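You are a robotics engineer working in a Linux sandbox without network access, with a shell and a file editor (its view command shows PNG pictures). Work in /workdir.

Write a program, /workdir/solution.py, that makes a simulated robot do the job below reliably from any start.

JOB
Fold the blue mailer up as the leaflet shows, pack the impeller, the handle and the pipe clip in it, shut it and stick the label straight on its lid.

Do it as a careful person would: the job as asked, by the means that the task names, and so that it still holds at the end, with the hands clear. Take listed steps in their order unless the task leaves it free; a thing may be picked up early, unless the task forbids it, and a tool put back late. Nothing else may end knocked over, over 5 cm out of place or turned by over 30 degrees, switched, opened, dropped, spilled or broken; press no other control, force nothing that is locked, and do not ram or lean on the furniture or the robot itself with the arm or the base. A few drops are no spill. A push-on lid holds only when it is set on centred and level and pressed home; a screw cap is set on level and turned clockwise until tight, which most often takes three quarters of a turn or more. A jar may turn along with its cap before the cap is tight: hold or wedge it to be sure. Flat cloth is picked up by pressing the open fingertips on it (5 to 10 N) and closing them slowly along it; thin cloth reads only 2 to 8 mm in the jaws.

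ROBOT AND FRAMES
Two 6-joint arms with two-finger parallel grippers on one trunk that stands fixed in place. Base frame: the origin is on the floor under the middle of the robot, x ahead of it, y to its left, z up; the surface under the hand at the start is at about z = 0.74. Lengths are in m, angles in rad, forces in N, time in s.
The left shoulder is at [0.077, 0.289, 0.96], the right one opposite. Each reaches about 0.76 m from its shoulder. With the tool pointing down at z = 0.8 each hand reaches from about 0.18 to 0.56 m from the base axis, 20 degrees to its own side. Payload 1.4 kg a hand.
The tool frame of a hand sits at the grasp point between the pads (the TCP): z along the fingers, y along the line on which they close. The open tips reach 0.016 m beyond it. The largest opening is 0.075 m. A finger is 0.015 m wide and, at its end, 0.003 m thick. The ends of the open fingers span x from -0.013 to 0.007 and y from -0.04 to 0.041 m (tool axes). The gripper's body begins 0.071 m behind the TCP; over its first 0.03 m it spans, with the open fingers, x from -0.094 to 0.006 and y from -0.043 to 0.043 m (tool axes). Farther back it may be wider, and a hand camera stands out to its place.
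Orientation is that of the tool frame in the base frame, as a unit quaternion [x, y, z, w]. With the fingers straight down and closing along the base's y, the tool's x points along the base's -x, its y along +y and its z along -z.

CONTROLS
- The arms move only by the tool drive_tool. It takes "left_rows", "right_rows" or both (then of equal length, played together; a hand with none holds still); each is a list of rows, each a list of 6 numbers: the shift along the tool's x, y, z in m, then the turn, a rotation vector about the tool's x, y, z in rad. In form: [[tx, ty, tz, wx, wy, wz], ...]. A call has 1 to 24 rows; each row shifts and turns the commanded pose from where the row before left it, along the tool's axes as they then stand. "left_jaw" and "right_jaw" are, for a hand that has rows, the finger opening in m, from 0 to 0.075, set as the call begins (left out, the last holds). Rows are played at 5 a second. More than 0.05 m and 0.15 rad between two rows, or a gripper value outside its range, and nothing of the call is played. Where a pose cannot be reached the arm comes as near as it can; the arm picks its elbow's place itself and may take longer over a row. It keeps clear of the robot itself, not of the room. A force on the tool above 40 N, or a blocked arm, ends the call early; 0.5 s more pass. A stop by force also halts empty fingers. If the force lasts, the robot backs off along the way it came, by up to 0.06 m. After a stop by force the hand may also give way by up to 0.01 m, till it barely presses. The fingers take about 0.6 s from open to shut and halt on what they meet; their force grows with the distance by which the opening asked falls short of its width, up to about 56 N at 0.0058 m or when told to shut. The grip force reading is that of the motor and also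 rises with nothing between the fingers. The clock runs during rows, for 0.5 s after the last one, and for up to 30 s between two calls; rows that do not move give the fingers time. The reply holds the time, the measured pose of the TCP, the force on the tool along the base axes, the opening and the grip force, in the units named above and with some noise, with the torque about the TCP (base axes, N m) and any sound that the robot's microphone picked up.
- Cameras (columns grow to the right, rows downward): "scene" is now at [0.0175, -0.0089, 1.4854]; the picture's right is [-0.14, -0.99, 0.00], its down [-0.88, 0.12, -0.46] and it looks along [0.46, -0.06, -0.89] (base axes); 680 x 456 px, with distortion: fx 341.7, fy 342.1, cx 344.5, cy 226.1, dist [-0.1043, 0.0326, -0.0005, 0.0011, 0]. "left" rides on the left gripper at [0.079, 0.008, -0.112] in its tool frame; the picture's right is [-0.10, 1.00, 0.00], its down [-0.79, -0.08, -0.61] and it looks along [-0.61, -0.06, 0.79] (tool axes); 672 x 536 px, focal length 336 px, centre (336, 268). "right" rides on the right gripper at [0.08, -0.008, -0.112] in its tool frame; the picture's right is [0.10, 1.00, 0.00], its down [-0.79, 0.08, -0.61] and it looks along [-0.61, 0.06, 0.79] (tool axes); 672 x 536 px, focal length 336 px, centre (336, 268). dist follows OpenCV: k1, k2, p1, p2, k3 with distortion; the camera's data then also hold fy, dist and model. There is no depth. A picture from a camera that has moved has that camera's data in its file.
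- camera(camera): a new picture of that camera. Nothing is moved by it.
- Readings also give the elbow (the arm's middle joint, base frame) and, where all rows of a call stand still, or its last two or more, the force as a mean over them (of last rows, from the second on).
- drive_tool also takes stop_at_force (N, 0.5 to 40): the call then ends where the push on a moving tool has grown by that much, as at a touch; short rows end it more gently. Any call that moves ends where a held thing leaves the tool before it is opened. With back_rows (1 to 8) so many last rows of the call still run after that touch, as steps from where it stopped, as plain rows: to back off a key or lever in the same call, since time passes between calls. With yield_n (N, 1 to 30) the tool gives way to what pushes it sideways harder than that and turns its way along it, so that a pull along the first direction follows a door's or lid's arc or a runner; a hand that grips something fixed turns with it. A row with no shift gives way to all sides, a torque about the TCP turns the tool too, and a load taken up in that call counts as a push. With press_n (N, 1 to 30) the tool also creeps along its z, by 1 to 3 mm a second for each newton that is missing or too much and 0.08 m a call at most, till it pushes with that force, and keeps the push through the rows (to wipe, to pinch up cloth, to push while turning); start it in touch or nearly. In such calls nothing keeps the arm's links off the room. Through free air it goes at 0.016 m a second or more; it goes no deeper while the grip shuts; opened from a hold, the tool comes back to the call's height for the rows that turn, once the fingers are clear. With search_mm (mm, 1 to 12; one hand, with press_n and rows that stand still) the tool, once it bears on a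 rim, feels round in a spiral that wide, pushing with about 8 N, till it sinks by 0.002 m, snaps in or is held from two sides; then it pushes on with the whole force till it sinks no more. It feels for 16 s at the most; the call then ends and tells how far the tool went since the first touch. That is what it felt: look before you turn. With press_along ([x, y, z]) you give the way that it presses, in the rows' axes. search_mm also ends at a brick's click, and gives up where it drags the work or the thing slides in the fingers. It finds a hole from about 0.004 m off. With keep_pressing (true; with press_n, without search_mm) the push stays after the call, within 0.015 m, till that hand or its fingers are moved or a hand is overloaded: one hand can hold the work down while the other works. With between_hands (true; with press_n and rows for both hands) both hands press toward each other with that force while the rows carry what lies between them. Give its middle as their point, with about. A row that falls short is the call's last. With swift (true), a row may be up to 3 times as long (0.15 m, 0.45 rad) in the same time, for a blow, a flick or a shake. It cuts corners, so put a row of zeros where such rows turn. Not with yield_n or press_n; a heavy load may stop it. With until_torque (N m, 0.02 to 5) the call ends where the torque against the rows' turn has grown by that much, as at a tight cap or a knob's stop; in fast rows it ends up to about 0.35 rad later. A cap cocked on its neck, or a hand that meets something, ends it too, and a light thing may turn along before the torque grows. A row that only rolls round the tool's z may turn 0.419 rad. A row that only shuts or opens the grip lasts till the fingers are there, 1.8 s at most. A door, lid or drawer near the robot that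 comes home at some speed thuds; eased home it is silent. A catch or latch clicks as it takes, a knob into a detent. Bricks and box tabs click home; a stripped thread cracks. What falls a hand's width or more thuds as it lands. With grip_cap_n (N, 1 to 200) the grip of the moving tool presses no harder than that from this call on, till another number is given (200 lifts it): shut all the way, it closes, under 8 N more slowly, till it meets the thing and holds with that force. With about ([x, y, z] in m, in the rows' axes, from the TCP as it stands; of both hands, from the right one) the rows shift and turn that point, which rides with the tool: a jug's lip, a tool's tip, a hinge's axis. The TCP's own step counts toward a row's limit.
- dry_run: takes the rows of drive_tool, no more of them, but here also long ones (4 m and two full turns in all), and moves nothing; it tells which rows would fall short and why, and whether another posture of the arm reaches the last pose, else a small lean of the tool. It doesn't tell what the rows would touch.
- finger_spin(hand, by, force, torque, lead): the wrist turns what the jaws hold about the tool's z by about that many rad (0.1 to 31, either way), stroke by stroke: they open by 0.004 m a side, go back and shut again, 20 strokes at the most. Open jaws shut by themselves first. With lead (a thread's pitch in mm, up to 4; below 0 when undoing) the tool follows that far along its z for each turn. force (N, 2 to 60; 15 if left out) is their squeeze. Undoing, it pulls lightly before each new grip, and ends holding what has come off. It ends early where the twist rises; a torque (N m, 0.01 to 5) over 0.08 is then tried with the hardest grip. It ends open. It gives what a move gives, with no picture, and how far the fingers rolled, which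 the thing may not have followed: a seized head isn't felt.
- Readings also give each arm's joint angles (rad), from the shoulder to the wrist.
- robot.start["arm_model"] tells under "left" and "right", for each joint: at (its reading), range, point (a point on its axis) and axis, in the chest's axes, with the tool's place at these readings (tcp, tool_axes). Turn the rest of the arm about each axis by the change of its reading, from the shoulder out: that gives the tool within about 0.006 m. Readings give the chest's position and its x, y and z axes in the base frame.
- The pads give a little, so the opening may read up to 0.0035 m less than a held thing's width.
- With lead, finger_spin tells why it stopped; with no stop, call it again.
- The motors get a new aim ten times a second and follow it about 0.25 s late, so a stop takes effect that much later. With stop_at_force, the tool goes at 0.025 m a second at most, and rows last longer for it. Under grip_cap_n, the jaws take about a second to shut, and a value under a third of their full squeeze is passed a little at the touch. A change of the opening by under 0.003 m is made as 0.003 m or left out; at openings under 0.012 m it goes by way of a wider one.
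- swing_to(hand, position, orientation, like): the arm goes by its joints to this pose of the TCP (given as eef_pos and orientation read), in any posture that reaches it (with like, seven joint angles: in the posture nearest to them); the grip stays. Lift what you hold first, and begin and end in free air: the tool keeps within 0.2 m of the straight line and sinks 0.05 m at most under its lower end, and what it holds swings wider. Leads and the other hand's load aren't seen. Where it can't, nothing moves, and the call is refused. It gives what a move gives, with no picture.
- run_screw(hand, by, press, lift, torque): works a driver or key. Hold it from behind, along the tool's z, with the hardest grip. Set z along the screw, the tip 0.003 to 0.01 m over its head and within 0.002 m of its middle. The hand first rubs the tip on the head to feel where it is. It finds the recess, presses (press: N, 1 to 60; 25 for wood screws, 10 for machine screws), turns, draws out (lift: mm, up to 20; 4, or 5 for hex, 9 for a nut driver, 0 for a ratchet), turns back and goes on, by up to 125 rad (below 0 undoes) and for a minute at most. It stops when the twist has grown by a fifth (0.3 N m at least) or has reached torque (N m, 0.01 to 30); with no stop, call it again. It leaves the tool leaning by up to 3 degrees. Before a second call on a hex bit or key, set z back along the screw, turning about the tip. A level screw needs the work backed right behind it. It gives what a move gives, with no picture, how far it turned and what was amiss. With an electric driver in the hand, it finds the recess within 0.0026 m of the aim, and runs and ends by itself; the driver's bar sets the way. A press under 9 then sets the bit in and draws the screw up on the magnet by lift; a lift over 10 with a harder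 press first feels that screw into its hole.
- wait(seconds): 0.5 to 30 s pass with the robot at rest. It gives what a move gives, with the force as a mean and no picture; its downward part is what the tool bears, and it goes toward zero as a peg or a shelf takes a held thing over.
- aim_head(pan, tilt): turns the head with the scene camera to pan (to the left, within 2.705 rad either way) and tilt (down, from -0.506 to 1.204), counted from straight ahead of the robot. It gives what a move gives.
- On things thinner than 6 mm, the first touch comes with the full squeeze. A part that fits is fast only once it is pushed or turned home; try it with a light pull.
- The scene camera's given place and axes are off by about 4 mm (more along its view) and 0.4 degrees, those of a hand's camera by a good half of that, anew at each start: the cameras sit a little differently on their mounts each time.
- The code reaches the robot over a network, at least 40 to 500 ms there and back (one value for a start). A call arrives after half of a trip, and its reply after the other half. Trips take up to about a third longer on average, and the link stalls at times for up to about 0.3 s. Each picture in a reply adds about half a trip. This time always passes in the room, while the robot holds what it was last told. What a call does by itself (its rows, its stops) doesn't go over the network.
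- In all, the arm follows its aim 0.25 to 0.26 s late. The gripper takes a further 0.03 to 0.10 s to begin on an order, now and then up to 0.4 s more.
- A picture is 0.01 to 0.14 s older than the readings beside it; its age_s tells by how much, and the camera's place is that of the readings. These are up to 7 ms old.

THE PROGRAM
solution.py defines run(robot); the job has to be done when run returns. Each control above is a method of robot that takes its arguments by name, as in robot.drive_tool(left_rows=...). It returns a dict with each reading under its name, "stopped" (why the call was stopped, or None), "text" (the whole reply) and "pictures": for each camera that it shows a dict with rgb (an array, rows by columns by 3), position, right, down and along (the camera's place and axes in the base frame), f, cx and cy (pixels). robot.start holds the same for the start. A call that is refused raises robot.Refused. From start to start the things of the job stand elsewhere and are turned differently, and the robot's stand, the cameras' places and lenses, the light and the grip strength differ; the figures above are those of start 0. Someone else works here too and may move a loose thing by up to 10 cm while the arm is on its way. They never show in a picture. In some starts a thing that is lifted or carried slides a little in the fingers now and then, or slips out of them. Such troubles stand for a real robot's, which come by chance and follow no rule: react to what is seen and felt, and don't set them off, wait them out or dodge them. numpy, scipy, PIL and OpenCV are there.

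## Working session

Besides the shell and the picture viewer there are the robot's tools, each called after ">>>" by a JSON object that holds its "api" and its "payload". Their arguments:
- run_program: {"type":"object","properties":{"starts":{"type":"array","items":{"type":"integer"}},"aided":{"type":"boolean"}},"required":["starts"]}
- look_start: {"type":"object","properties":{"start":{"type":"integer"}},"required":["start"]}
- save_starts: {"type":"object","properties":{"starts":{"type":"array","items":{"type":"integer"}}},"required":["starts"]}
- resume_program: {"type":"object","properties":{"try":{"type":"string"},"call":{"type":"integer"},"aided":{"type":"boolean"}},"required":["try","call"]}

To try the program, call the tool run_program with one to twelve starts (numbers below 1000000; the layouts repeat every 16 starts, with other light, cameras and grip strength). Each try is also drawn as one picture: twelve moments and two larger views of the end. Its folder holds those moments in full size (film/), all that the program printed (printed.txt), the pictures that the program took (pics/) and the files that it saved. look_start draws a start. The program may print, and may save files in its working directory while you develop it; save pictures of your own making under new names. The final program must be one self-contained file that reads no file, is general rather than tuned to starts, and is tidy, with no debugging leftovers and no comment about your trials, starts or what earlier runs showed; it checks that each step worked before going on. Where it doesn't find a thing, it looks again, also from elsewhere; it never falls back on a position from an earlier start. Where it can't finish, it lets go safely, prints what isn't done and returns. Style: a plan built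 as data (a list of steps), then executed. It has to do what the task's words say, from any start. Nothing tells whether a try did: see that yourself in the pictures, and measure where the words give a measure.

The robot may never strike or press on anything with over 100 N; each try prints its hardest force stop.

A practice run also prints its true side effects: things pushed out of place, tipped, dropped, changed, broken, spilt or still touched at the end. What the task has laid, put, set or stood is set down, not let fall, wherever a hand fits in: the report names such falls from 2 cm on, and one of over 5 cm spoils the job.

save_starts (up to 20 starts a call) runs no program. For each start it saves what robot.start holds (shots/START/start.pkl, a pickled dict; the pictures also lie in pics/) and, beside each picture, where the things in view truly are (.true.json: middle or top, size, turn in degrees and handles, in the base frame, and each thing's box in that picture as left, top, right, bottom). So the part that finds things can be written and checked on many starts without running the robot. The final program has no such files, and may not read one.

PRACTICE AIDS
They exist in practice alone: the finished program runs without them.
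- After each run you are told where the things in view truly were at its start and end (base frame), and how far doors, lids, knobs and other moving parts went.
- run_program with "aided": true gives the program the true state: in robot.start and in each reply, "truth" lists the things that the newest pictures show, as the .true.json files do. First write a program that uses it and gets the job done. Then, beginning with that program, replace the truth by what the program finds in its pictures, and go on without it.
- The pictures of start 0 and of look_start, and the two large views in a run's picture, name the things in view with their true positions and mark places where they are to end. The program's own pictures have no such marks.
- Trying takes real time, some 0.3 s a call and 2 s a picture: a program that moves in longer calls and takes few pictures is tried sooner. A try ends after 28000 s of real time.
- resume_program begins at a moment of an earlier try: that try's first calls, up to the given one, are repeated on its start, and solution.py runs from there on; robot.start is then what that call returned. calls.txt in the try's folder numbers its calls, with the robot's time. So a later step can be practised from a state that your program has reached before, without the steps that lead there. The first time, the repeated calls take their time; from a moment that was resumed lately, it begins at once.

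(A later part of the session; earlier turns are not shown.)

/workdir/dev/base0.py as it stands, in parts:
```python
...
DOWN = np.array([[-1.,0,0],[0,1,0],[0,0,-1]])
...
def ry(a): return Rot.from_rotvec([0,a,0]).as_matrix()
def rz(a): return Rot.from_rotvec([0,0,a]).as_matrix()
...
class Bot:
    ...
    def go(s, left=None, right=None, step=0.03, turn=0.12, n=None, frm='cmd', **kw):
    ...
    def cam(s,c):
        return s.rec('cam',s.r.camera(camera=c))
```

View /tmp/a.png

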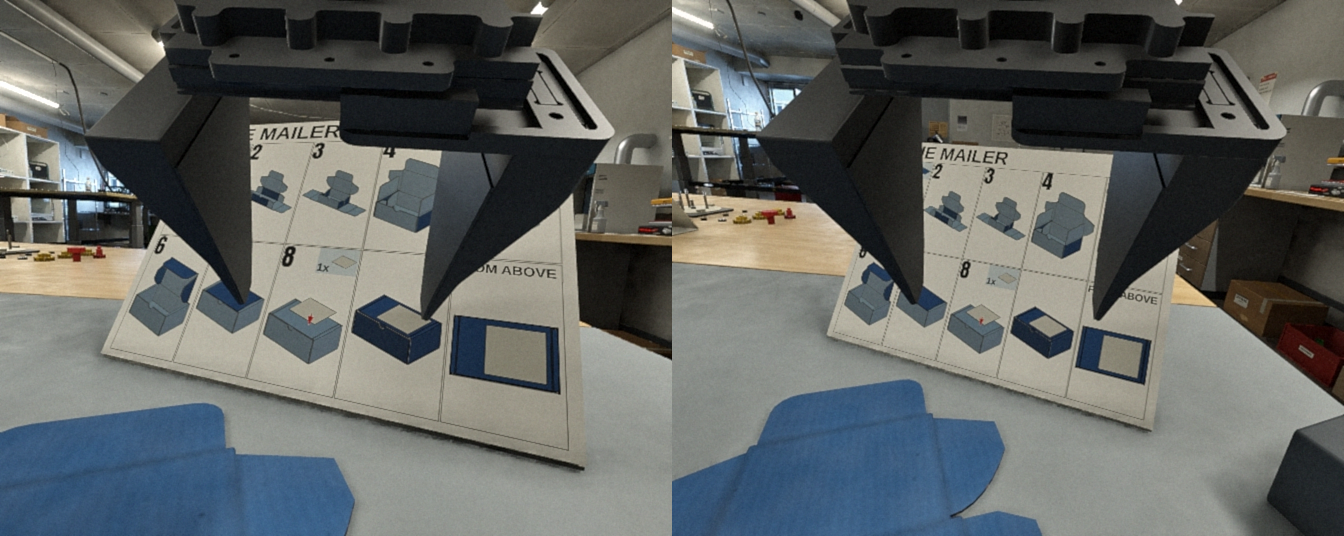

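View /tmp/b.png

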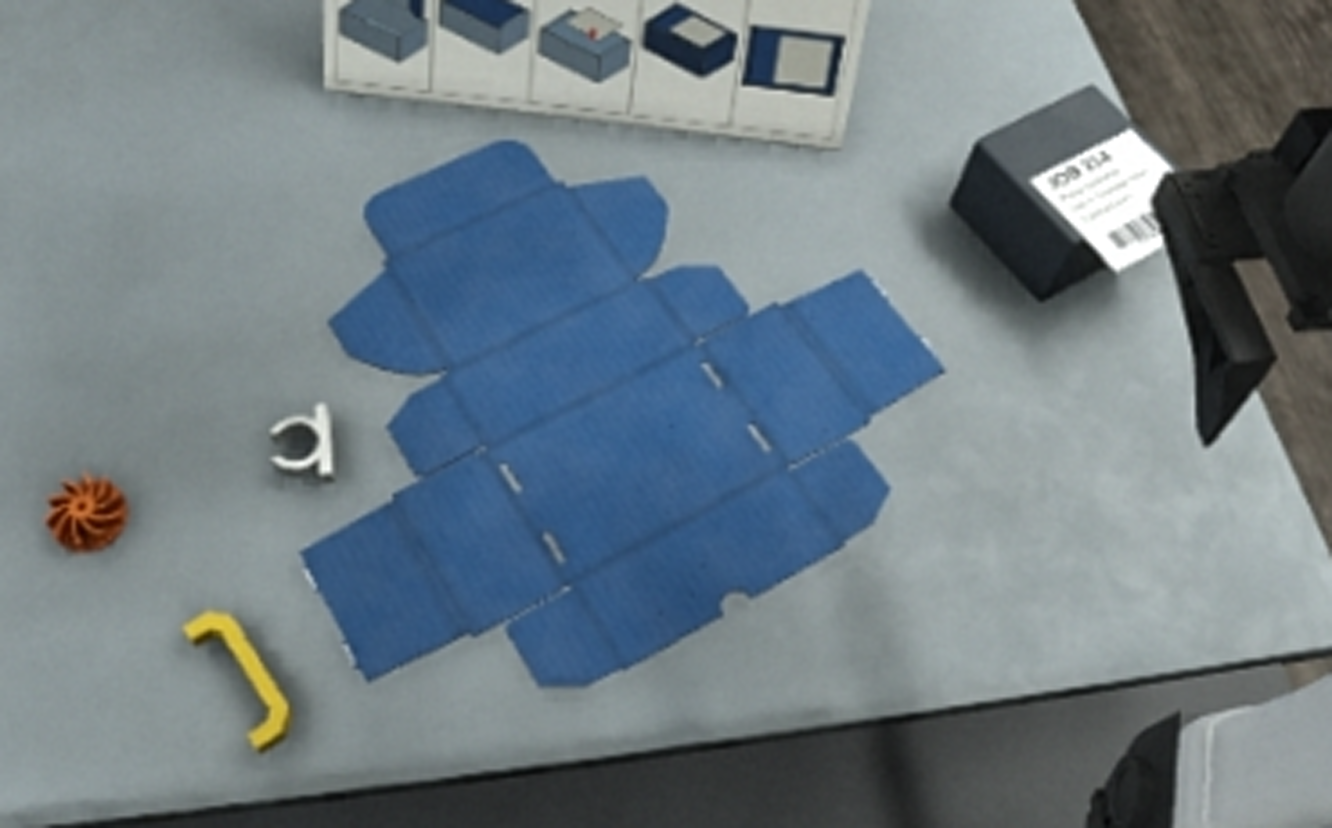

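```bash
cd /workdir/dev && cat > kin0.py <<'E'
import numpy as np
from scipy.spatial.transform import Rotation as Rot
def rotv(v):
    a=np.linalg.norm(v)
    if a<1e-12: return np.eye(3)
    k=np.asarray(v)/a; K=np.array([[0,-k[2],k[1]],[k[2],0,-k[0]],[-k[1],k[0],0]])
    return np.eye(3)+np.sin(a)*K+(1-np.cos(a))*K@K
def logr(R): return Rot.from_matrix(R).as_rotvec()
class Kin:
    J=[0,1,3,4,5,6]
    def __init__(s,m,chest=(0,0,0.96)):
        s.at=np.array(m['at'])[s.J]; s.rng=np.array(m['range'])[s.J]
        s.pt=np.array(m['point'])[s.J]+chest; s.ax=np.array(m['axis'])[s.J]; s.ax/=np.linalg.norm(s.ax,axis=1)[:,None]
        s.tcp=np.array(m['tcp'])+chest
        U,_,V=np.linalg.svd(np.array(m['tool_axes']).T); s.R0=U@V
    def fk(s,q,full=False):
        R=np.eye(3);t=np.zeros(3);P=[];A=[]
        for i in range(6):
            p=R@s.pt[i]+t;a=R@s.ax[i];P.append(p);A.append(a)
            Ri=rotv(a*(q[i]-s.at[i])); R=Ri@R; t=Ri@(t-p)+p
        if full: return R@s.tcp+t,R@s.R0,np.array(P),np.array(A)
        return R@s.tcp+t,R@s.R0
    def jac(s,q):
        p,R,P,A=s.fk(q,True); return np.vstack([np.cross(A,p-P).T,A.T])
    def ik(s,p,R,q=None,it=60):
        q=np.array(s.at if q is None else q,float)
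        for _ in range(it):
            p1,R1,P,A=s.fk(q,True); e=np.r_[p-p1,0.2*logr(R@R1.T)]
            if np.linalg.norm(e)<1e-5: break
            J=np.vstack([np.cross(A,p1-P).T,0.2*A.T])
            dq=np.linalg.solve(J.T@J+1e-5*np.eye(6),J.T@e); m=np.abs(dq).max()
            q=np.clip(q+dq*min(1,0.4/m),s.rng[:,0],s.rng[:,1])
        return q,np.linalg.norm(e)
E
python3 - <<'E'
import pickle,sys
sys.path.insert(0,'.')
from base0 import *; from kin0 import *
st=pickle.load(open('../shots/0/start.pkl','rb'))
K={h:Kin(st['arm_model'][h]) for h in('left','right')}
log=pickle.load(open('../runs/002_start0/log.pkl','rb'))
for n,r in log:
    if n!='go': continue
    for h in K:
        q=np.array(r[h+'_joint angles'])[Kin.J]; p,R=K[h].fk(q)
        print(h,p-r[h+'_eef_pos'],logr(R@Rot.from_quat(r[h+'_orientation']).as_matrix().T)/D)
for h in K:
    q=np.array([0,0,np.pi/2,0,np.pi/2,0]); p,R,P,A=K[h].fk(q,True); print(h);print(np.c_[P,A]);print(p,R)
# max backward pitch reachable, right arm, by radius & height
for z in(0.76,0.80,0.85,0.9):
    o=[]
    for r in np.arange(0.1,0.66,0.05):
        ok=[a for a in range(-100,60,5) if K['right'].ik(np.array([0.06+r,-0.3,z]),ry(a*D)@DOWN)[1]<1e-3]
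        o.append(f'{r:.2f}:{(min(ok),max(ok)) if ok else None}')
    print(z,*o)
for s in range(16):
    st=pickle.load(open(f'../shots/{s}/start.pkl','rb')); print(s,st['left_eef_pos'],st['left_orientation'],st['right_eef_pos'],st['right_orientation'],st['head pan, tilt'],st['pictures']['scene']['position'],st['pictures']['scene']['f'])
E
```

```text
left [-0.0002  0.      0.0003] [0.0295 0.0046 0.0022]
right [-0.0002  0.     -0.0001] [-0.0562  0.1083  0.0597]
left [0.0002 0.     0.0001] [ 0.0081 -0.0386  0.0021]
right [-0.0001 -0.0002  0.0001] [ 0.0927  0.0421 -0.1022]
left [0.0002 0.     0.    ] [ 0.0081 -0.0386  0.0021]
right [ 0.     -0.0002  0.    ] [-0.0222  0.0437 -0.0383]
left [ 0.0003 -0.0001 -0.0001] [ 0.0081 -0.0386  0.0021]
right [-0.0002  0.0002  0.0001] [0.0367 0.0464 0.0337]
left [ 0.0003  0.0001 -0.0001] [ 0.0081 -0.0386  0.0594]
right [-0.0001  0.0001 -0.    ] [-0.0039  0.039   0.0335]
left [-0.0001  0.     -0.0001] [-0.0156  0.0736  0.0594]
right [ 0.0001 -0.     -0.0001] [-0.0401  0.0963 -0.0524]
left
[[ 0.06    0.3     0.9191  0.      0.     -1.    ]
 [ 0.08    0.3     0.96    0.0001  1.      0.    ]
 [ 0.08    0.3     1.224   0.0001  1.      0.    ]
 [ 0.325   0.3     1.284   0.0001  1.      0.    ]
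 [ 0.3991  0.3     1.3235 -0.      0.      1.    ]
 [ 0.4343  0.3     1.284  -1.      0.0001 -0.    ]]
[0.5654 0.3    1.24  ] [[ 0.      0.0001  1.    ]
 [-0.0001  1.     -0.0001]
 [-1.     -0.0001  0.    ]]
right
[[ 0.06   -0.3     0.9191  0.      0.      1.    ]
 [ 0.08   -0.3     0.96    0.      1.      0.    ]
 [ 0.08   -0.3     1.224   0.      1.      0.    ]
 [ 0.325  -0.3     1.284   0.      1.      0.    ]
 [ 0.399  -0.3     1.3235 -0.      0.     -1.    ]
 [ 0.4343 -0.3     1.284   1.      0.     -0.0001]]
[ 0.5653 -0.3     1.24  ] [[-0. -0.  1.]
 [-0.  1.  0.]
 [-1. -0. -0.]]
0.76 0.10:(-10, 55) 0.15:(-20, 55) 0.20:(-30, 55) 0.25:(-45, 50) 0.30:(-55, 40) 0.35:(-60, 30) 0.40:(-65, 20) 0.45:(-70, 10) 0.50:(-80, -5) 0.55:(-85, -15) 0.60:(-90, -30) 0.65:(-100, -40)
0.8 0.10:(-20, 55) 0.15:(-30, 55) 0.20:(-35, 55) 0.25:(-45, 45) 0.30:(-60, 35) 0.35:(-65, 25) 0.40:(-70, 15) 0.45:(-75, 5) 0.50:(-80, -5) 0.55:(-85, -15) 0.60:(-95, -30) 0.65:(-100, -40)
0.85 0.10:(-35, 55) 0.15:(-45, 55) 0.20:(-45, 50) 0.25:(-55, 40) 0.30:(-65, 30) 0.35:(-75, 20) 0.40:(-75, 15) 0.45:(-80, 5) 0.50:(-85, -10) 0.55:(-90, -20) 0.60:(-95, -30) 0.65:(-100, -45)
0.9 0.10:(-40, 55) 0.15:(-50, 50) 0.20:(-60, 40) 0.25:(-65, 30) 0.30:(-70, 25) 0.35:(-80, 15) 0.40:(-85, 5) 0.45:(-85, 0) 0.50:(-90, -10) 0.55:(-95, -25) 0.60:(-100, -35) 0.65:(-100, -45)
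0 [0.3186, 0.1059, 0.9539] [0.003, 1.0, 0.002, 0.003] [0.3322, -0.211, 0.9536] [-0.004, 1.0, 0.004, -0.003] [-0.14, 1.093] [ 0.0175 -0.0089  1.4854] 341.7
1 [0.352, 0.1769, 0.9537] [0.005, 1.0, 0.004, -0.003] [0.3205, -0.079, 0.9547] [-0.008, 1.0, -0.005, -0.004] [0.019, 1.115] [0.0166 0.0012 1.4841] 372.5
2 [0.2914, 0.1595, 1.0252] [0.004, 1.0, -0.005, -0.001] [0.3147, -0.1079, 0.9539] [-0.006, 1.0, -0.001, 0.002] [-0.216, 1.068] [ 0.0183 -0.0142  1.4871] 343.4
3 [0.3214, 0.0943, 0.9542] [0.003, 1.0, 0.003, 0.003] [0.2801, -0.1805, 1.0201] [-0.004, 1.0, 0.004, -0.002] [-0.141, 1.054] [ 0.0202 -0.0095  1.4881] 335.0
4 [0.3051, 0.1296, 1.0093] [0.007, 1.0, -0.006, -0.003] [0.3408, -0.202, 0.954] [-0.003, 1.0, -0.003, 0.002] [-0.182, 1.11] [ 0.0159 -0.0113  1.4844] 304.4
5 [0.3227, 0.5299, 0.955] [-0.007, 1.0, 0.009, 0.003] [0.2582, -0.0798, 1.0161] [-0.008, 1.0, 0.003, -0.003] [-0.232, 1.087] [ 0.0168 -0.0149  1.4859] 388.7
6 [0.2629, 0.461, 0.9914] [-0.004, 1.0, 0.004, -0.001] [0.3066, -0.1257, 0.9538] [-0.005, 1.0, 0.004, -0.003] [-0.136, 1.141] [ 0.0141 -0.0082  1.4824] 313.9
7 [0.2335, 0.4943, 1.0004] [-0.004, 1.0, 0.005, -0.003] [0.2676, -0.0448, 0.9536] [-0.009, 1.0, -0.001, 0.001] [-0.047, 1.08] [ 0.019  -0.003   1.4864] 284.8
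8 [0.2994, 0.4042, 1.005] [-0.006, 1.0, 0.003, -0.005] [0.3209, -0.2301, 0.9748] [-0.004, 1.0, 0.003, 0.001] [-0.195, 0.995] [ 0.0233 -0.0136  1.492 ] 353.7
9 [0.3201, 0.3508, 0.9531] [0.009, 1.0, -0.004, 0.001] [0.2698, -0.0239, 0.954] [-0.009, 1.0, 0.0, 0.0] [0.028, 1.014] [0.0234 0.002  1.4907] 314.1
10 [0.3177, 0.0942, 0.9547] [0.006, 1.0, -0.006, -0.001] [0.3237, -0.2247, 0.9537] [-0.002, 1.0, 0.005, -0.001] [-0.209, 1.082] [ 0.0175 -0.0136  1.4862] 298.5
11 [0.2231, 0.6055, 0.9551] [-0.005, 1.0, 0.005, 0.002] [0.3972, -0.3007, 0.9515] [-0.004, 1.0, 0.0, 0.0] [0.159, 1.011] [0.0228 0.011  1.491 ] 296.1
12 [0.3268, 0.2249, 1.0078] [0.004, 1.0, 0.004, 0.004] [0.2678, -0.0398, 0.9539] [-0.008, 1.0, 0.001, 0.001] [-0.063, 1.162] [ 0.0131 -0.0037  1.4812] 341.6
13 [0.3066, 0.1261, 0.9878] [0.007, 1.0, -0.005, -0.002] [0.3017, -0.1361, 0.9537] [-0.007, 1.0, 0.004, -0.004] [-0.117, 1.058] [ 0.0201 -0.0078  1.4879] 389.9
14 [0.2473, 0.4856, 0.9558] [-0.006, 1.0, 0.001, -0.002] [0.3107, -0.1183, 0.9541] [-0.007, 1.0, -0.001, 0.001] [-0.131, 1.147] [ 0.0139 -0.0078  1.4821] 373.0
15 [0.2993, 0.5515, 0.9563] [-0.007, 1.0, 0.008, 0.002] [0.3188, -0.0848, 0.9542] [-0.008, 1.0, -0.007, -0.006] [-0.243, 1.108] [ 0.0153 -0.0151  1.4845] 284.8
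```

```bash
cd /workdir/dev && cat > e2.py <<'E'
def run(robot):
    b=Bot(robot); K={h:Kin(robot.start['arm_model'][h]) for h in('left','right')}
    rec=[]
    def mv(**kw):
        for h in K:
            if h in kw:
                q,e=K[h].ik(np.array(kw[h][0]),kw[h][1],np.array(b.last[h+'_joint angles'])[Kin.J])
                if e>1e-3: print('unreach',h,kw[h][0],e); return
        r=b.go(**kw); r=b.rec('z',robot.drive_tool(left_rows=[[0]*6]*3,right_rows=[[0]*6]*3))
        rec.append((dict(b.cmd),{k:v for k,v in r.items() if k not in('pictures','text','truth')}))
    mv(left=([0.25,0.35,0.95],DOWN),right=([0.25,-0.35,0.95],DOWN))
    b.cam('scene')
    for p,R in [([0.40,-0.12,0.86],ry(10*D)@DOWN),([0.36,-0.25,0.82],ry(20*D)@DOWN),([0.48,-0.25,0.80],DOWN),([0.58,-0.22,0.80],ry(-15*D)@DOWN),([0.55,-0.10,0.82],ry(-20*D)@DOWN),([0.30,-0.33,0.86],ry(-20*D)@DOWN),([0.42,-0.46,0.87],rz(20*D)@ry(-30*D)@DOWN)]:
        mv(right=(p,R)); b.cam('right')
    mv(right=([0.25,-0.35,0.95],DOWN))
    for p,R in [([0.35,0.03,0.82],ry(10*D)@DOWN),([0.45,0.06,0.80],DOWN),([0.57,0.03,0.80],ry(-20*D)@DOWN),([0.40,0.2,0.82],ry(10*D)@DOWN),([0.26,-0.03,0.78],DOWN)]:
        mv(left=(p,R)); b.cam('left')
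    # look at the left gripper with the right camera
    mv(left=([0.36,0.10,0.92],DOWN))
    Rr=rz(60*D)@ry(-60*D)@DOWN
    mv(right=([0.33,-0.10,1.0],Rr))
    for a in (-30,60,-120):
        mv(left=([0.38,0.0,0.93],rz(a*D)@DOWN),left_jaw=0.04); b.cam('right'); b.cam('left')
    mv(left=([0.38,0.0,0.93],rz(-30*D)@DOWN),left_jaw=0.0); b.cam('right'); b.cam('left')
    pickle.dump(rec,open('rec.pkl','wb'))
E
cat base0.py kin0.py e2.py > ../solution.py
```

```text
(no output)
```

>>> {"api": "run_program", "payload": {"starts": [0]}}

```text
start 0: the program ran to its end; ended at 88 s after 56 calls; force stops 0; side effects: none; picture: runs/003_start0/film.png
truly, at the start (base frame, m): blue mailer middle [0.395, -0.12, 0.741], turned -68.0 degrees; impeller middle [0.401, 0.254, 0.748], turned -122.0 degrees; blue mailer inside top [0.399, -0.118, 0.743], turned -68.0 degrees; handle middle [0.273, 0.15, 0.748], turned -152.0 degrees; pipe clip middle [0.431, 0.106, 0.748], turned 1.0 degrees; label middle [0.517, -0.489, 0.815], turned -67.0 degrees; blue mailer left inner wall middle [0.321, 0.062, 0.741], turned to 0.0 degrees (shut 90.0, open 0.0); blue mailer right front ear middle [0.354, -0.256, 0.741], turned to -0.0 degrees (shut 90.0, open 0.0); blue mailer front wall middle [0.312, -0.154, 0.741], turned to 0.0 degrees (shut 90.0, open 0.0); blue mailer left wall top middle [0.335, 0.028, 0.741], turned to 0.0 degrees (shut 90.0, open 0.0); blue mailer right outer wall middle [0.441, -0.233, 0.741], turned to -0.0 degrees (shut 90.0, open 0.0); blue mailer left outer wall middle [0.349, -0.006, 0.741], turned to -0.0 degrees (shut 90.0, open 0.0); blue mailer right wall top middle [0.455, -0.268, 0.741], turned to 0.0 degrees (shut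 90.0, open 0.0); blue mailer left back ear middle [0.436, 0.016, 0.741], turned to 0.0 degrees (shut 90.0, open 0.0); blue mailer right inner wall middle [0.469, -0.302, 0.741], turned to 0.0 degrees (shut 90.0, open 0.0); blue mailer left front ear middle [0.271, -0.052, 0.741], turned to -0.0 degrees (shut 90.0, open 0.0)
truly, at the end (base frame, m): blue mailer middle [0.395, -0.12, 0.741], turned -68.0 degrees; impeller middle [0.401, 0.254, 0.748], turned -122.0 degrees; blue mailer inside top [0.399, -0.118, 0.743], turned -68.0 degrees; handle middle [0.273, 0.15, 0.748], turned -152.0 degrees; pipe clip middle [0.431, 0.106, 0.748], turned 1.0 degrees; label middle [0.517, -0.489, 0.815], turned -67.0 degrees; blue mailer left outer wall middle [0.349, -0.006, 0.741], turned to -0.0 degrees (shut 90.0, open 0.0); blue mailer left wall top middle [0.335, 0.028, 0.741], turned to 0.0 degrees (shut 90.0, open 0.0); blue mailer left back ear middle [0.436, 0.016, 0.741], turned to 0.0 degrees (shut 90.0, open 0.0); blue mailer left inner wall middle [0.321, 0.062, 0.741], turned to 0.0 degrees (shut 90.0, open 0.0); blue mailer left front ear middle [0.271, -0.052, 0.741], turned to -0.0 degrees (shut 90.0, open 0.0); blue mailer back wall middle [0.479, -0.086, 0.741], turned to -0.0 degrees (shut 90.0, open 0.0); blue mailer left lid wing middle [0.523, 0.042, 0.741], turned to 0.0 degrees (shut 90.0, open 0.0); blue mailer front wall middle [0.312, -0.154, 0.741], turned to 0.0 degrees (shut 90.0, open 0.0); blue mailer lid middle [0.561, -0.052, 0.741], turned to -0.0 degrees (shut 90.0, open 0.0); blue mailer right back ear middle [0.519, -0.188, 0.741], turned to 0.0 degrees (shut 90.0, open 0.0)
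truly, parts that move: blue mailer left inner wall turns from 90 (shut) to 0 (open) degrees: 0 at the start, 0 to 0 on the way, 0 at the end; blue mailer right front ear turns from 90 (shut) to 0 (open) degrees: -0 at the start, -0 to -0 on the way, -0 at the end; blue mailer front wall turns from 90 (shut) to 0 (open) degrees: 0 at the start, 0 to 0 on the way, 0 at the end; blue mailer left wall top turns from 90 (shut) to 0 (open) degrees: 0 at the start, 0 to 0 on the way, 0 at the end; blue mailer right outer wall turns from 90 (shut) to 0 (open) degrees: -0 at the start, -0 to -0 on the way, -0 at the end; blue mailer left outer wall turns from 90 (shut) to 0 (open) degrees: -0 at the start, -0 to -0 on the way, -0 at the end; blue mailer right wall top turns from 90 (shut) to 0 (open) degrees: 0 at the start, 0 to 0 on the way, 0 at the end; blue mailer left back ear turns from 90 (shut) to 0 (open) degrees: 0 at the start, 0 to 0 on the way, 0 at the end
unreach left [0.57, 0.03, 0.8] 0.017013792465215952
unreach left [0.38, 0.0, 0.93] 0.009981420393593272
unreach left [0.38, 0.0, 0.93] 0.009981420393592727
```

```bash
cd /workdir/runs; ls; ls */pics | tail -50 | grep png | tr '\n' ' '
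```

```text
002_start0
003_start0
000_left.png 000_right.png 000_scene.png 003_scene.png 006_right.png 010_right.png 014_right.png 018_right.png 021_right.png 025_right.png 029_right.png 035_left.png 039_left.png 040_left.png 043_left.png 047_left.png 054_right.png 055_left.png 059_right.png 060_left.png 065_right.png 066_left.png 067_right.png 068_left.png 
```

```bash
cd /workdir/dev; cat > mont.py <<'E'
import sys,cv2,numpy as np,os
# usage: mont.py out cols scale files...   (hand pictures are turned upright)
out,cols,sc=sys.argv[1],int(sys.argv[2]),float(sys.argv[3]); ims=[]
for f in sys.argv[4:]:
    im=cv2.imread(f)
    if f.endswith(('_left.png','_right.png')): im=im[::-1,::-1].copy()
    im=cv2.resize(im,None,fx=sc,fy=sc,interpolation=cv2.INTER_AREA if sc<1 else cv2.INTER_CUBIC)
    cv2.putText(im,os.path.basename(f)[:-4],(3,14),0,0.5,(0,255,255),1); ims.append(im)
H=max(i.shape[0] for i in ims);W=max(i.shape[1] for i in ims)
g=np.zeros((H*((len(ims)+cols-1)//cols),W*cols,3),np.uint8)
for k,i in enumerate(ims): g[k//cols*H:k//cols*H+i.shape[0],k%cols*W:k%cols*W+i.shape[1]]=i
cv2.imwrite(out,g)
E
cd ../runs/003_start0/pics; python3 ../../../dev/mont.py /tmp/a.png 2 1 054_right.png 059_right.png 067_right.png 068_left.png;  python3 ../../../dev/mont.py /tmp/b.png 2 1 010_right.png 014_right.png 029_right.png 047_left.png 035_left.png 043_left.png
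```

```text
(no output)
```

View /tmp/a.png

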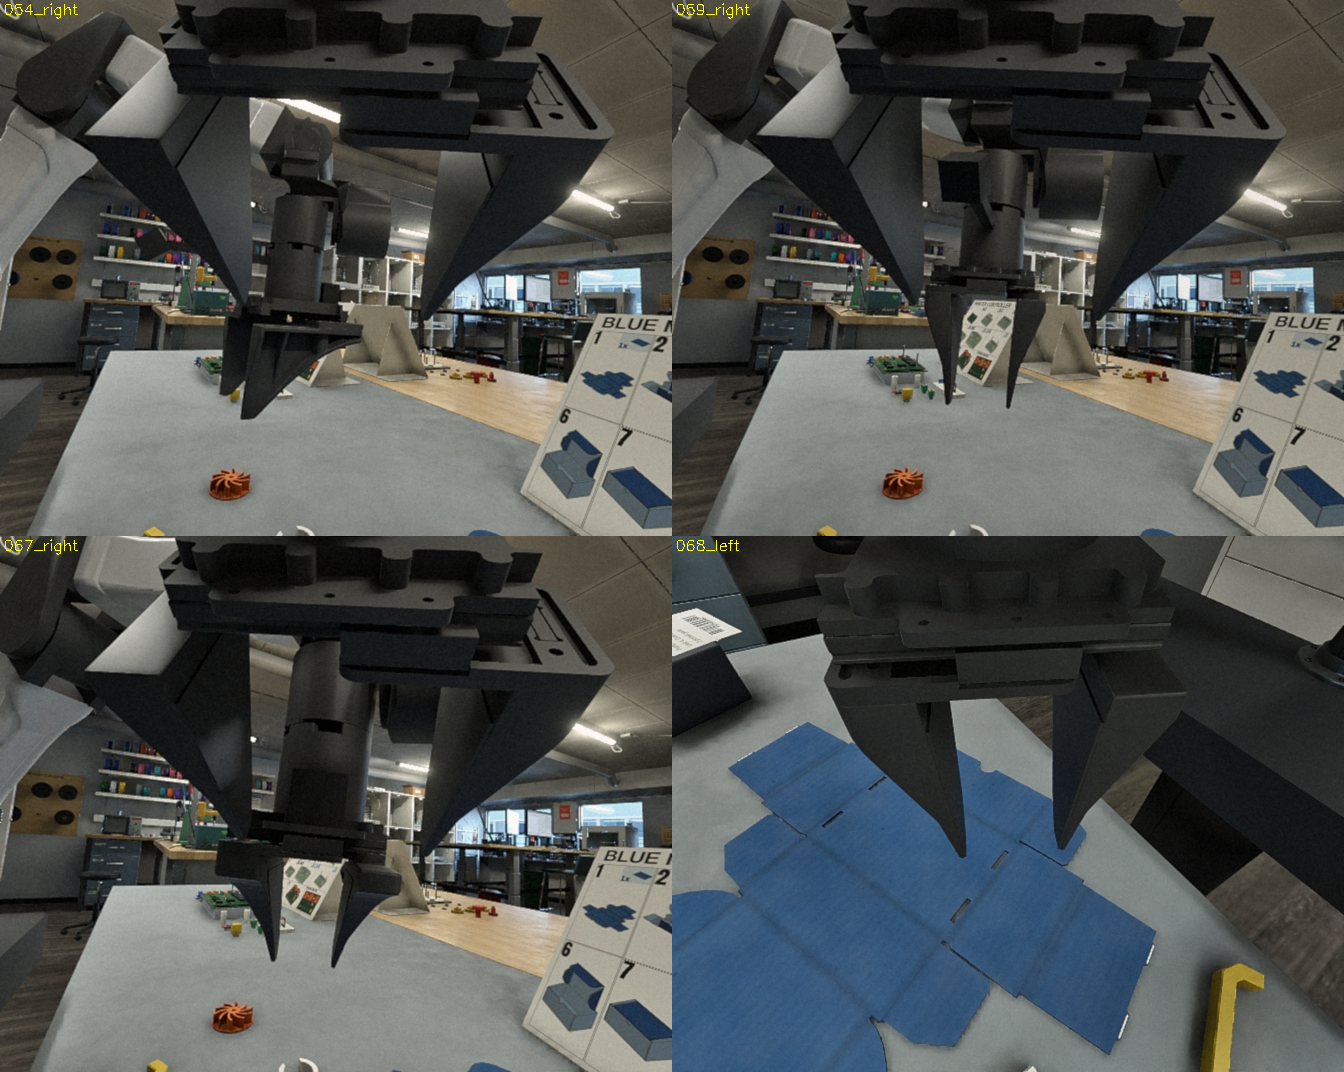

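View /tmp/b.png

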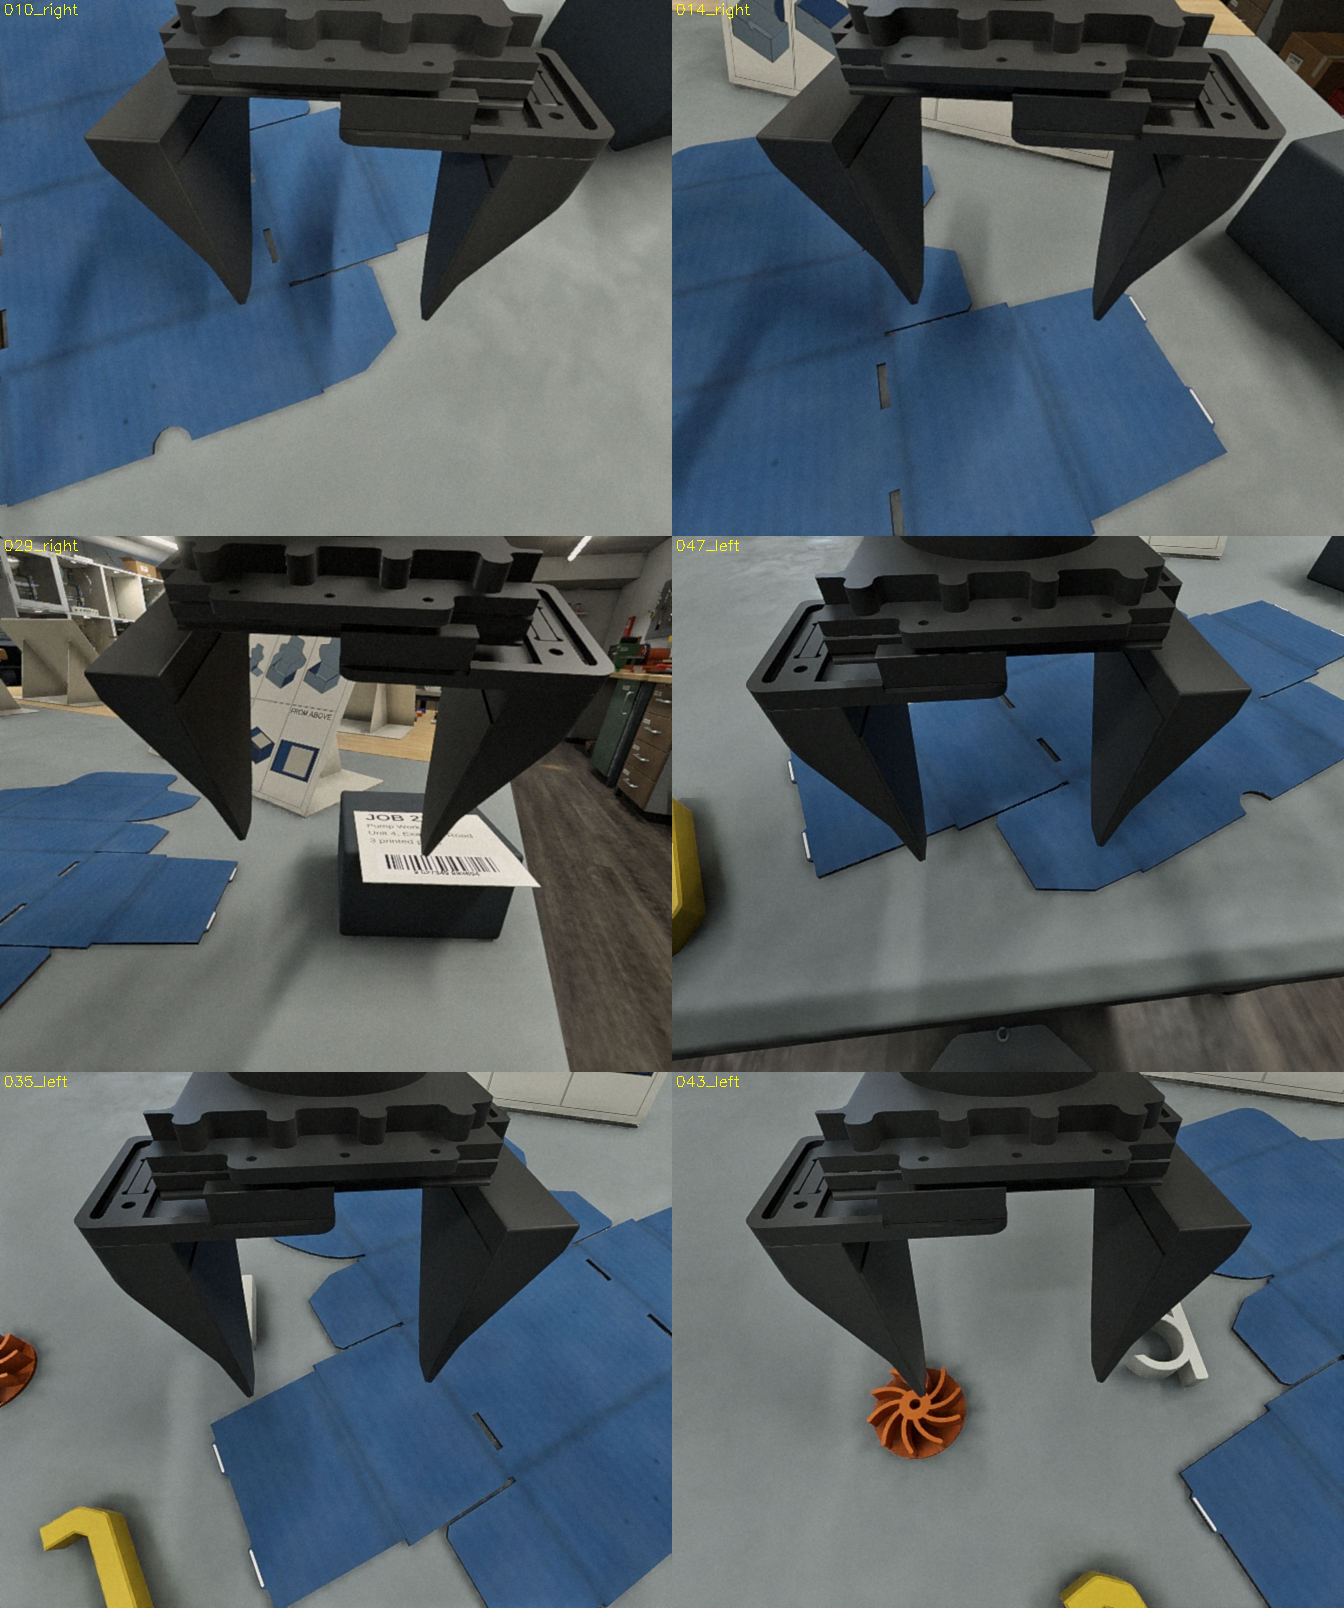

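```bash
cd /workdir/dev; cat > camu.py <<'E'
import numpy as np, cv2, json
def load(f):
    c=json.load(open(f[:-4]+'.json')); c={k:(np.array(v) if isinstance(v,list) else v) for k,v in c.items()}
    c['rgb']=cv2.imread(f)[:,:,::-1].copy(); return c
def proj(c,P):
    P=np.atleast_2d(P)-c['position']; x=P@c['right'];y=P@c['down'];z=P@c['along']; x=x/z;y=y/z
    if 'dist' in c:
        k1,k2,p1,p2,k3=c['dist']; r=x*x+y*y; g=1+k1*r+k2*r*r+k3*r**3
        x,y=x*g+2*p1*x*y+p2*(r+2*x*x), y*g+p1*(r+2*y*y)+2*p2*x*y
    return np.c_[c['f']*x+c['cx'],c.get('fy',c['f'])*y+c['cy']]
def ortho(c,o,u,v,nu,nv,res):
    U,V=np.meshgrid(np.arange(nu)*res,np.arange(nv)*res)
    P=o+U.reshape(-1,1)*u+V.reshape(-1,1)*v; uv=proj(c,P).astype(np.float32)
    return cv2.remap(c['rgb'],uv[:,0].reshape(nv,nu),uv[:,1].reshape(nv,nu),cv2.INTER_CUBIC)
E
python3 - <<'E'
from base0 import *; from kin0 import *; from camu import *
st=pickle.load(open('../shots/0/start.pkl','rb'))
K={h:Kin(st['arm_model'][h]) for h in('left','right')}
rec=pickle.load(open('../runs/003_start0/rec.pkl','rb'))
for h in K:
  last=None
  for cmd,r in rec:
    q=np.array(r[h+'_joint angles'])[Kin.J]; qc,e=K[h].ik(*cmd[h],q)
    if last is not None and np.abs(q-last).max()<0.01: continue
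    J=K[h].jac(q); tau=J.T@np.r_[r[h+'_force'],r[h+'_ft_torque']]
    print(h[0],np.sign(q-(last if last is not None else q)).astype(int),np.round((qc-q)*1000).astype(int),np.round(tau,2)); last=q
a=cv2.imread('../runs/003_start0/pics/054_right.png')[::-1,::-1][100:430,120:420]
b=cv2.imread('../runs/003_start0/pics/059_right.png')[::-1,::-1][100:430,200:420]
g=np.hstack([a,b]); g=(255*(g/255.)**0.6).astype(np.uint8)
cv2.imwrite('/tmp/a.png',cv2.resize(g,None,fx=2.6,fy=2.6,interpolation=cv2.INTER_CUBIC))
# blank ortho view, mailer frame: X to the back, Y left
a=np.radians(22.2);X=np.array([np.cos(a),np.sin(a),0]);Y=np.array([-np.sin(a),np.cos(a),0]);O=np.array([0.395,-0.12,0.742])
c=load('../runs/003_start0/pics/003_scene.png')
im=ortho(c,O+0.32*X+0.25*Y,-Y,-X,1250,1150,0.0004)[:,:,::-1].copy()
for k in range(0,1250,25):
    cv2.line(im,(k,0),(k,8),(0,0,0),1); 
    if k%125==0: cv2.putText(im,str(250-k*2//5),(k,22),0,0.4,(0,0,255),1)
for k in range(0,1150,25):
    cv2.line(im,(0,k),(8,k),(0,0,0),1)
    if k%125==50: cv2.putText(im,str(320-k*2//5),(10,k),0,0.4,(0,0,255),1)
cv2.imwrite('/tmp/b.png',im)
E
```

```text
l [0 0 0 0 0 0] [ -2 -17   9  -6  -3  -7] [ 0.21 -0.15 -1.12 -0.82 -0.18  0.08]
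l [ 1  1 -1 -1 -1  1] [  4  19 -11  12 -11   8] [ 0.61  0.56  1.68  1.34 -0.04 -0.19]
l [-1  1 -1 -1  1 -1] [ -1  20  -8  -8   9 -10] [-0.14  0.4   1.39  1.4   0.06 -0.12]
l [-1 -1  1 -1 -1 -1] [  1 -30   8   4  -8  -8] [ 0.21 -0.12 -0.93 -0.84 -0.1   0.12]
l [ 1 -1  1 -1  1  1] [ -1  20 -14  -5   5   7] [ 0.31  0.34  1.28  0.98 -0.05 -0.24]
l [-1 -1 -1  1  1 -1] [ -2 -16 -20  14   0 -11] [ 0.59  0.65  0.27 -0.24 -0.29  0.12]
l [ 1  1 -1  1 -1  1] [  5  24 -20  14   4  15] [ 0.85  0.45  1.81  1.61 -0.15 -0.37]
l [ 1  1 -1  1  0 -1] [  7 -26   5  -8   4 -12] [-0.12 -0.54 -1.48 -1.34  0.17 -0.22]
r [0 0 0 0 0 0] [ -7 -15  13  -7   2 -10] [ 0.37 -0.34 -1.01 -0.46 -0.32  0.12]
r [ 1  1 -1  1 -1  1] [  2  21 -21  15 -10   8] [-0.02  0.57  1.65  1.36  0.16 -0.16]
r [-1 -1  1 -1  1 -1] [ -1 -28  12 -10   6 -12] [-0.02 -0.37 -1.18 -0.85 -0.11  0.1 ]
r [-1  1 -1 -1  1 -1] [ -6  27 -18   1  11  -8] [ 0.07  0.98  1.98  1.44 -0.06 -0.01]
r [ 1  1 -1 -1  1  1] [  5  27 -19  -3  10  12] [-0.67  1.41  2.67  2.41  0.17 -0.15]
r [ 1 -1  1 -1  1  1] [ -2 -33  12  -9   9  10] [ 0.19 -0.44 -1.26 -1.17 -0.08  0.01]
r [-1 -1  1 -1 -1 -1] [ -6 -15  16   9  -9 -12] [ 0.26 -0.35 -0.95 -0.59 -0.18  0.09]
r [-1  1 -1  1 -1 -1] [ -2  16 -12   5  -8 -11] [ 0.28  0.78  1.53  0.82 -0.02  0.13]
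r [ 1 -1  1  1  1  1] [  9 -12  13  10  12  12] [-0.22 -0.13 -0.92 -0.73  0.23 -0.13]
r [ 1 -1  1 -1 -1 -1] [ 10   9  14 -14  -6 -10] [-0.42 -0.56 -0.72 -0.23  0.12  0.04]
```

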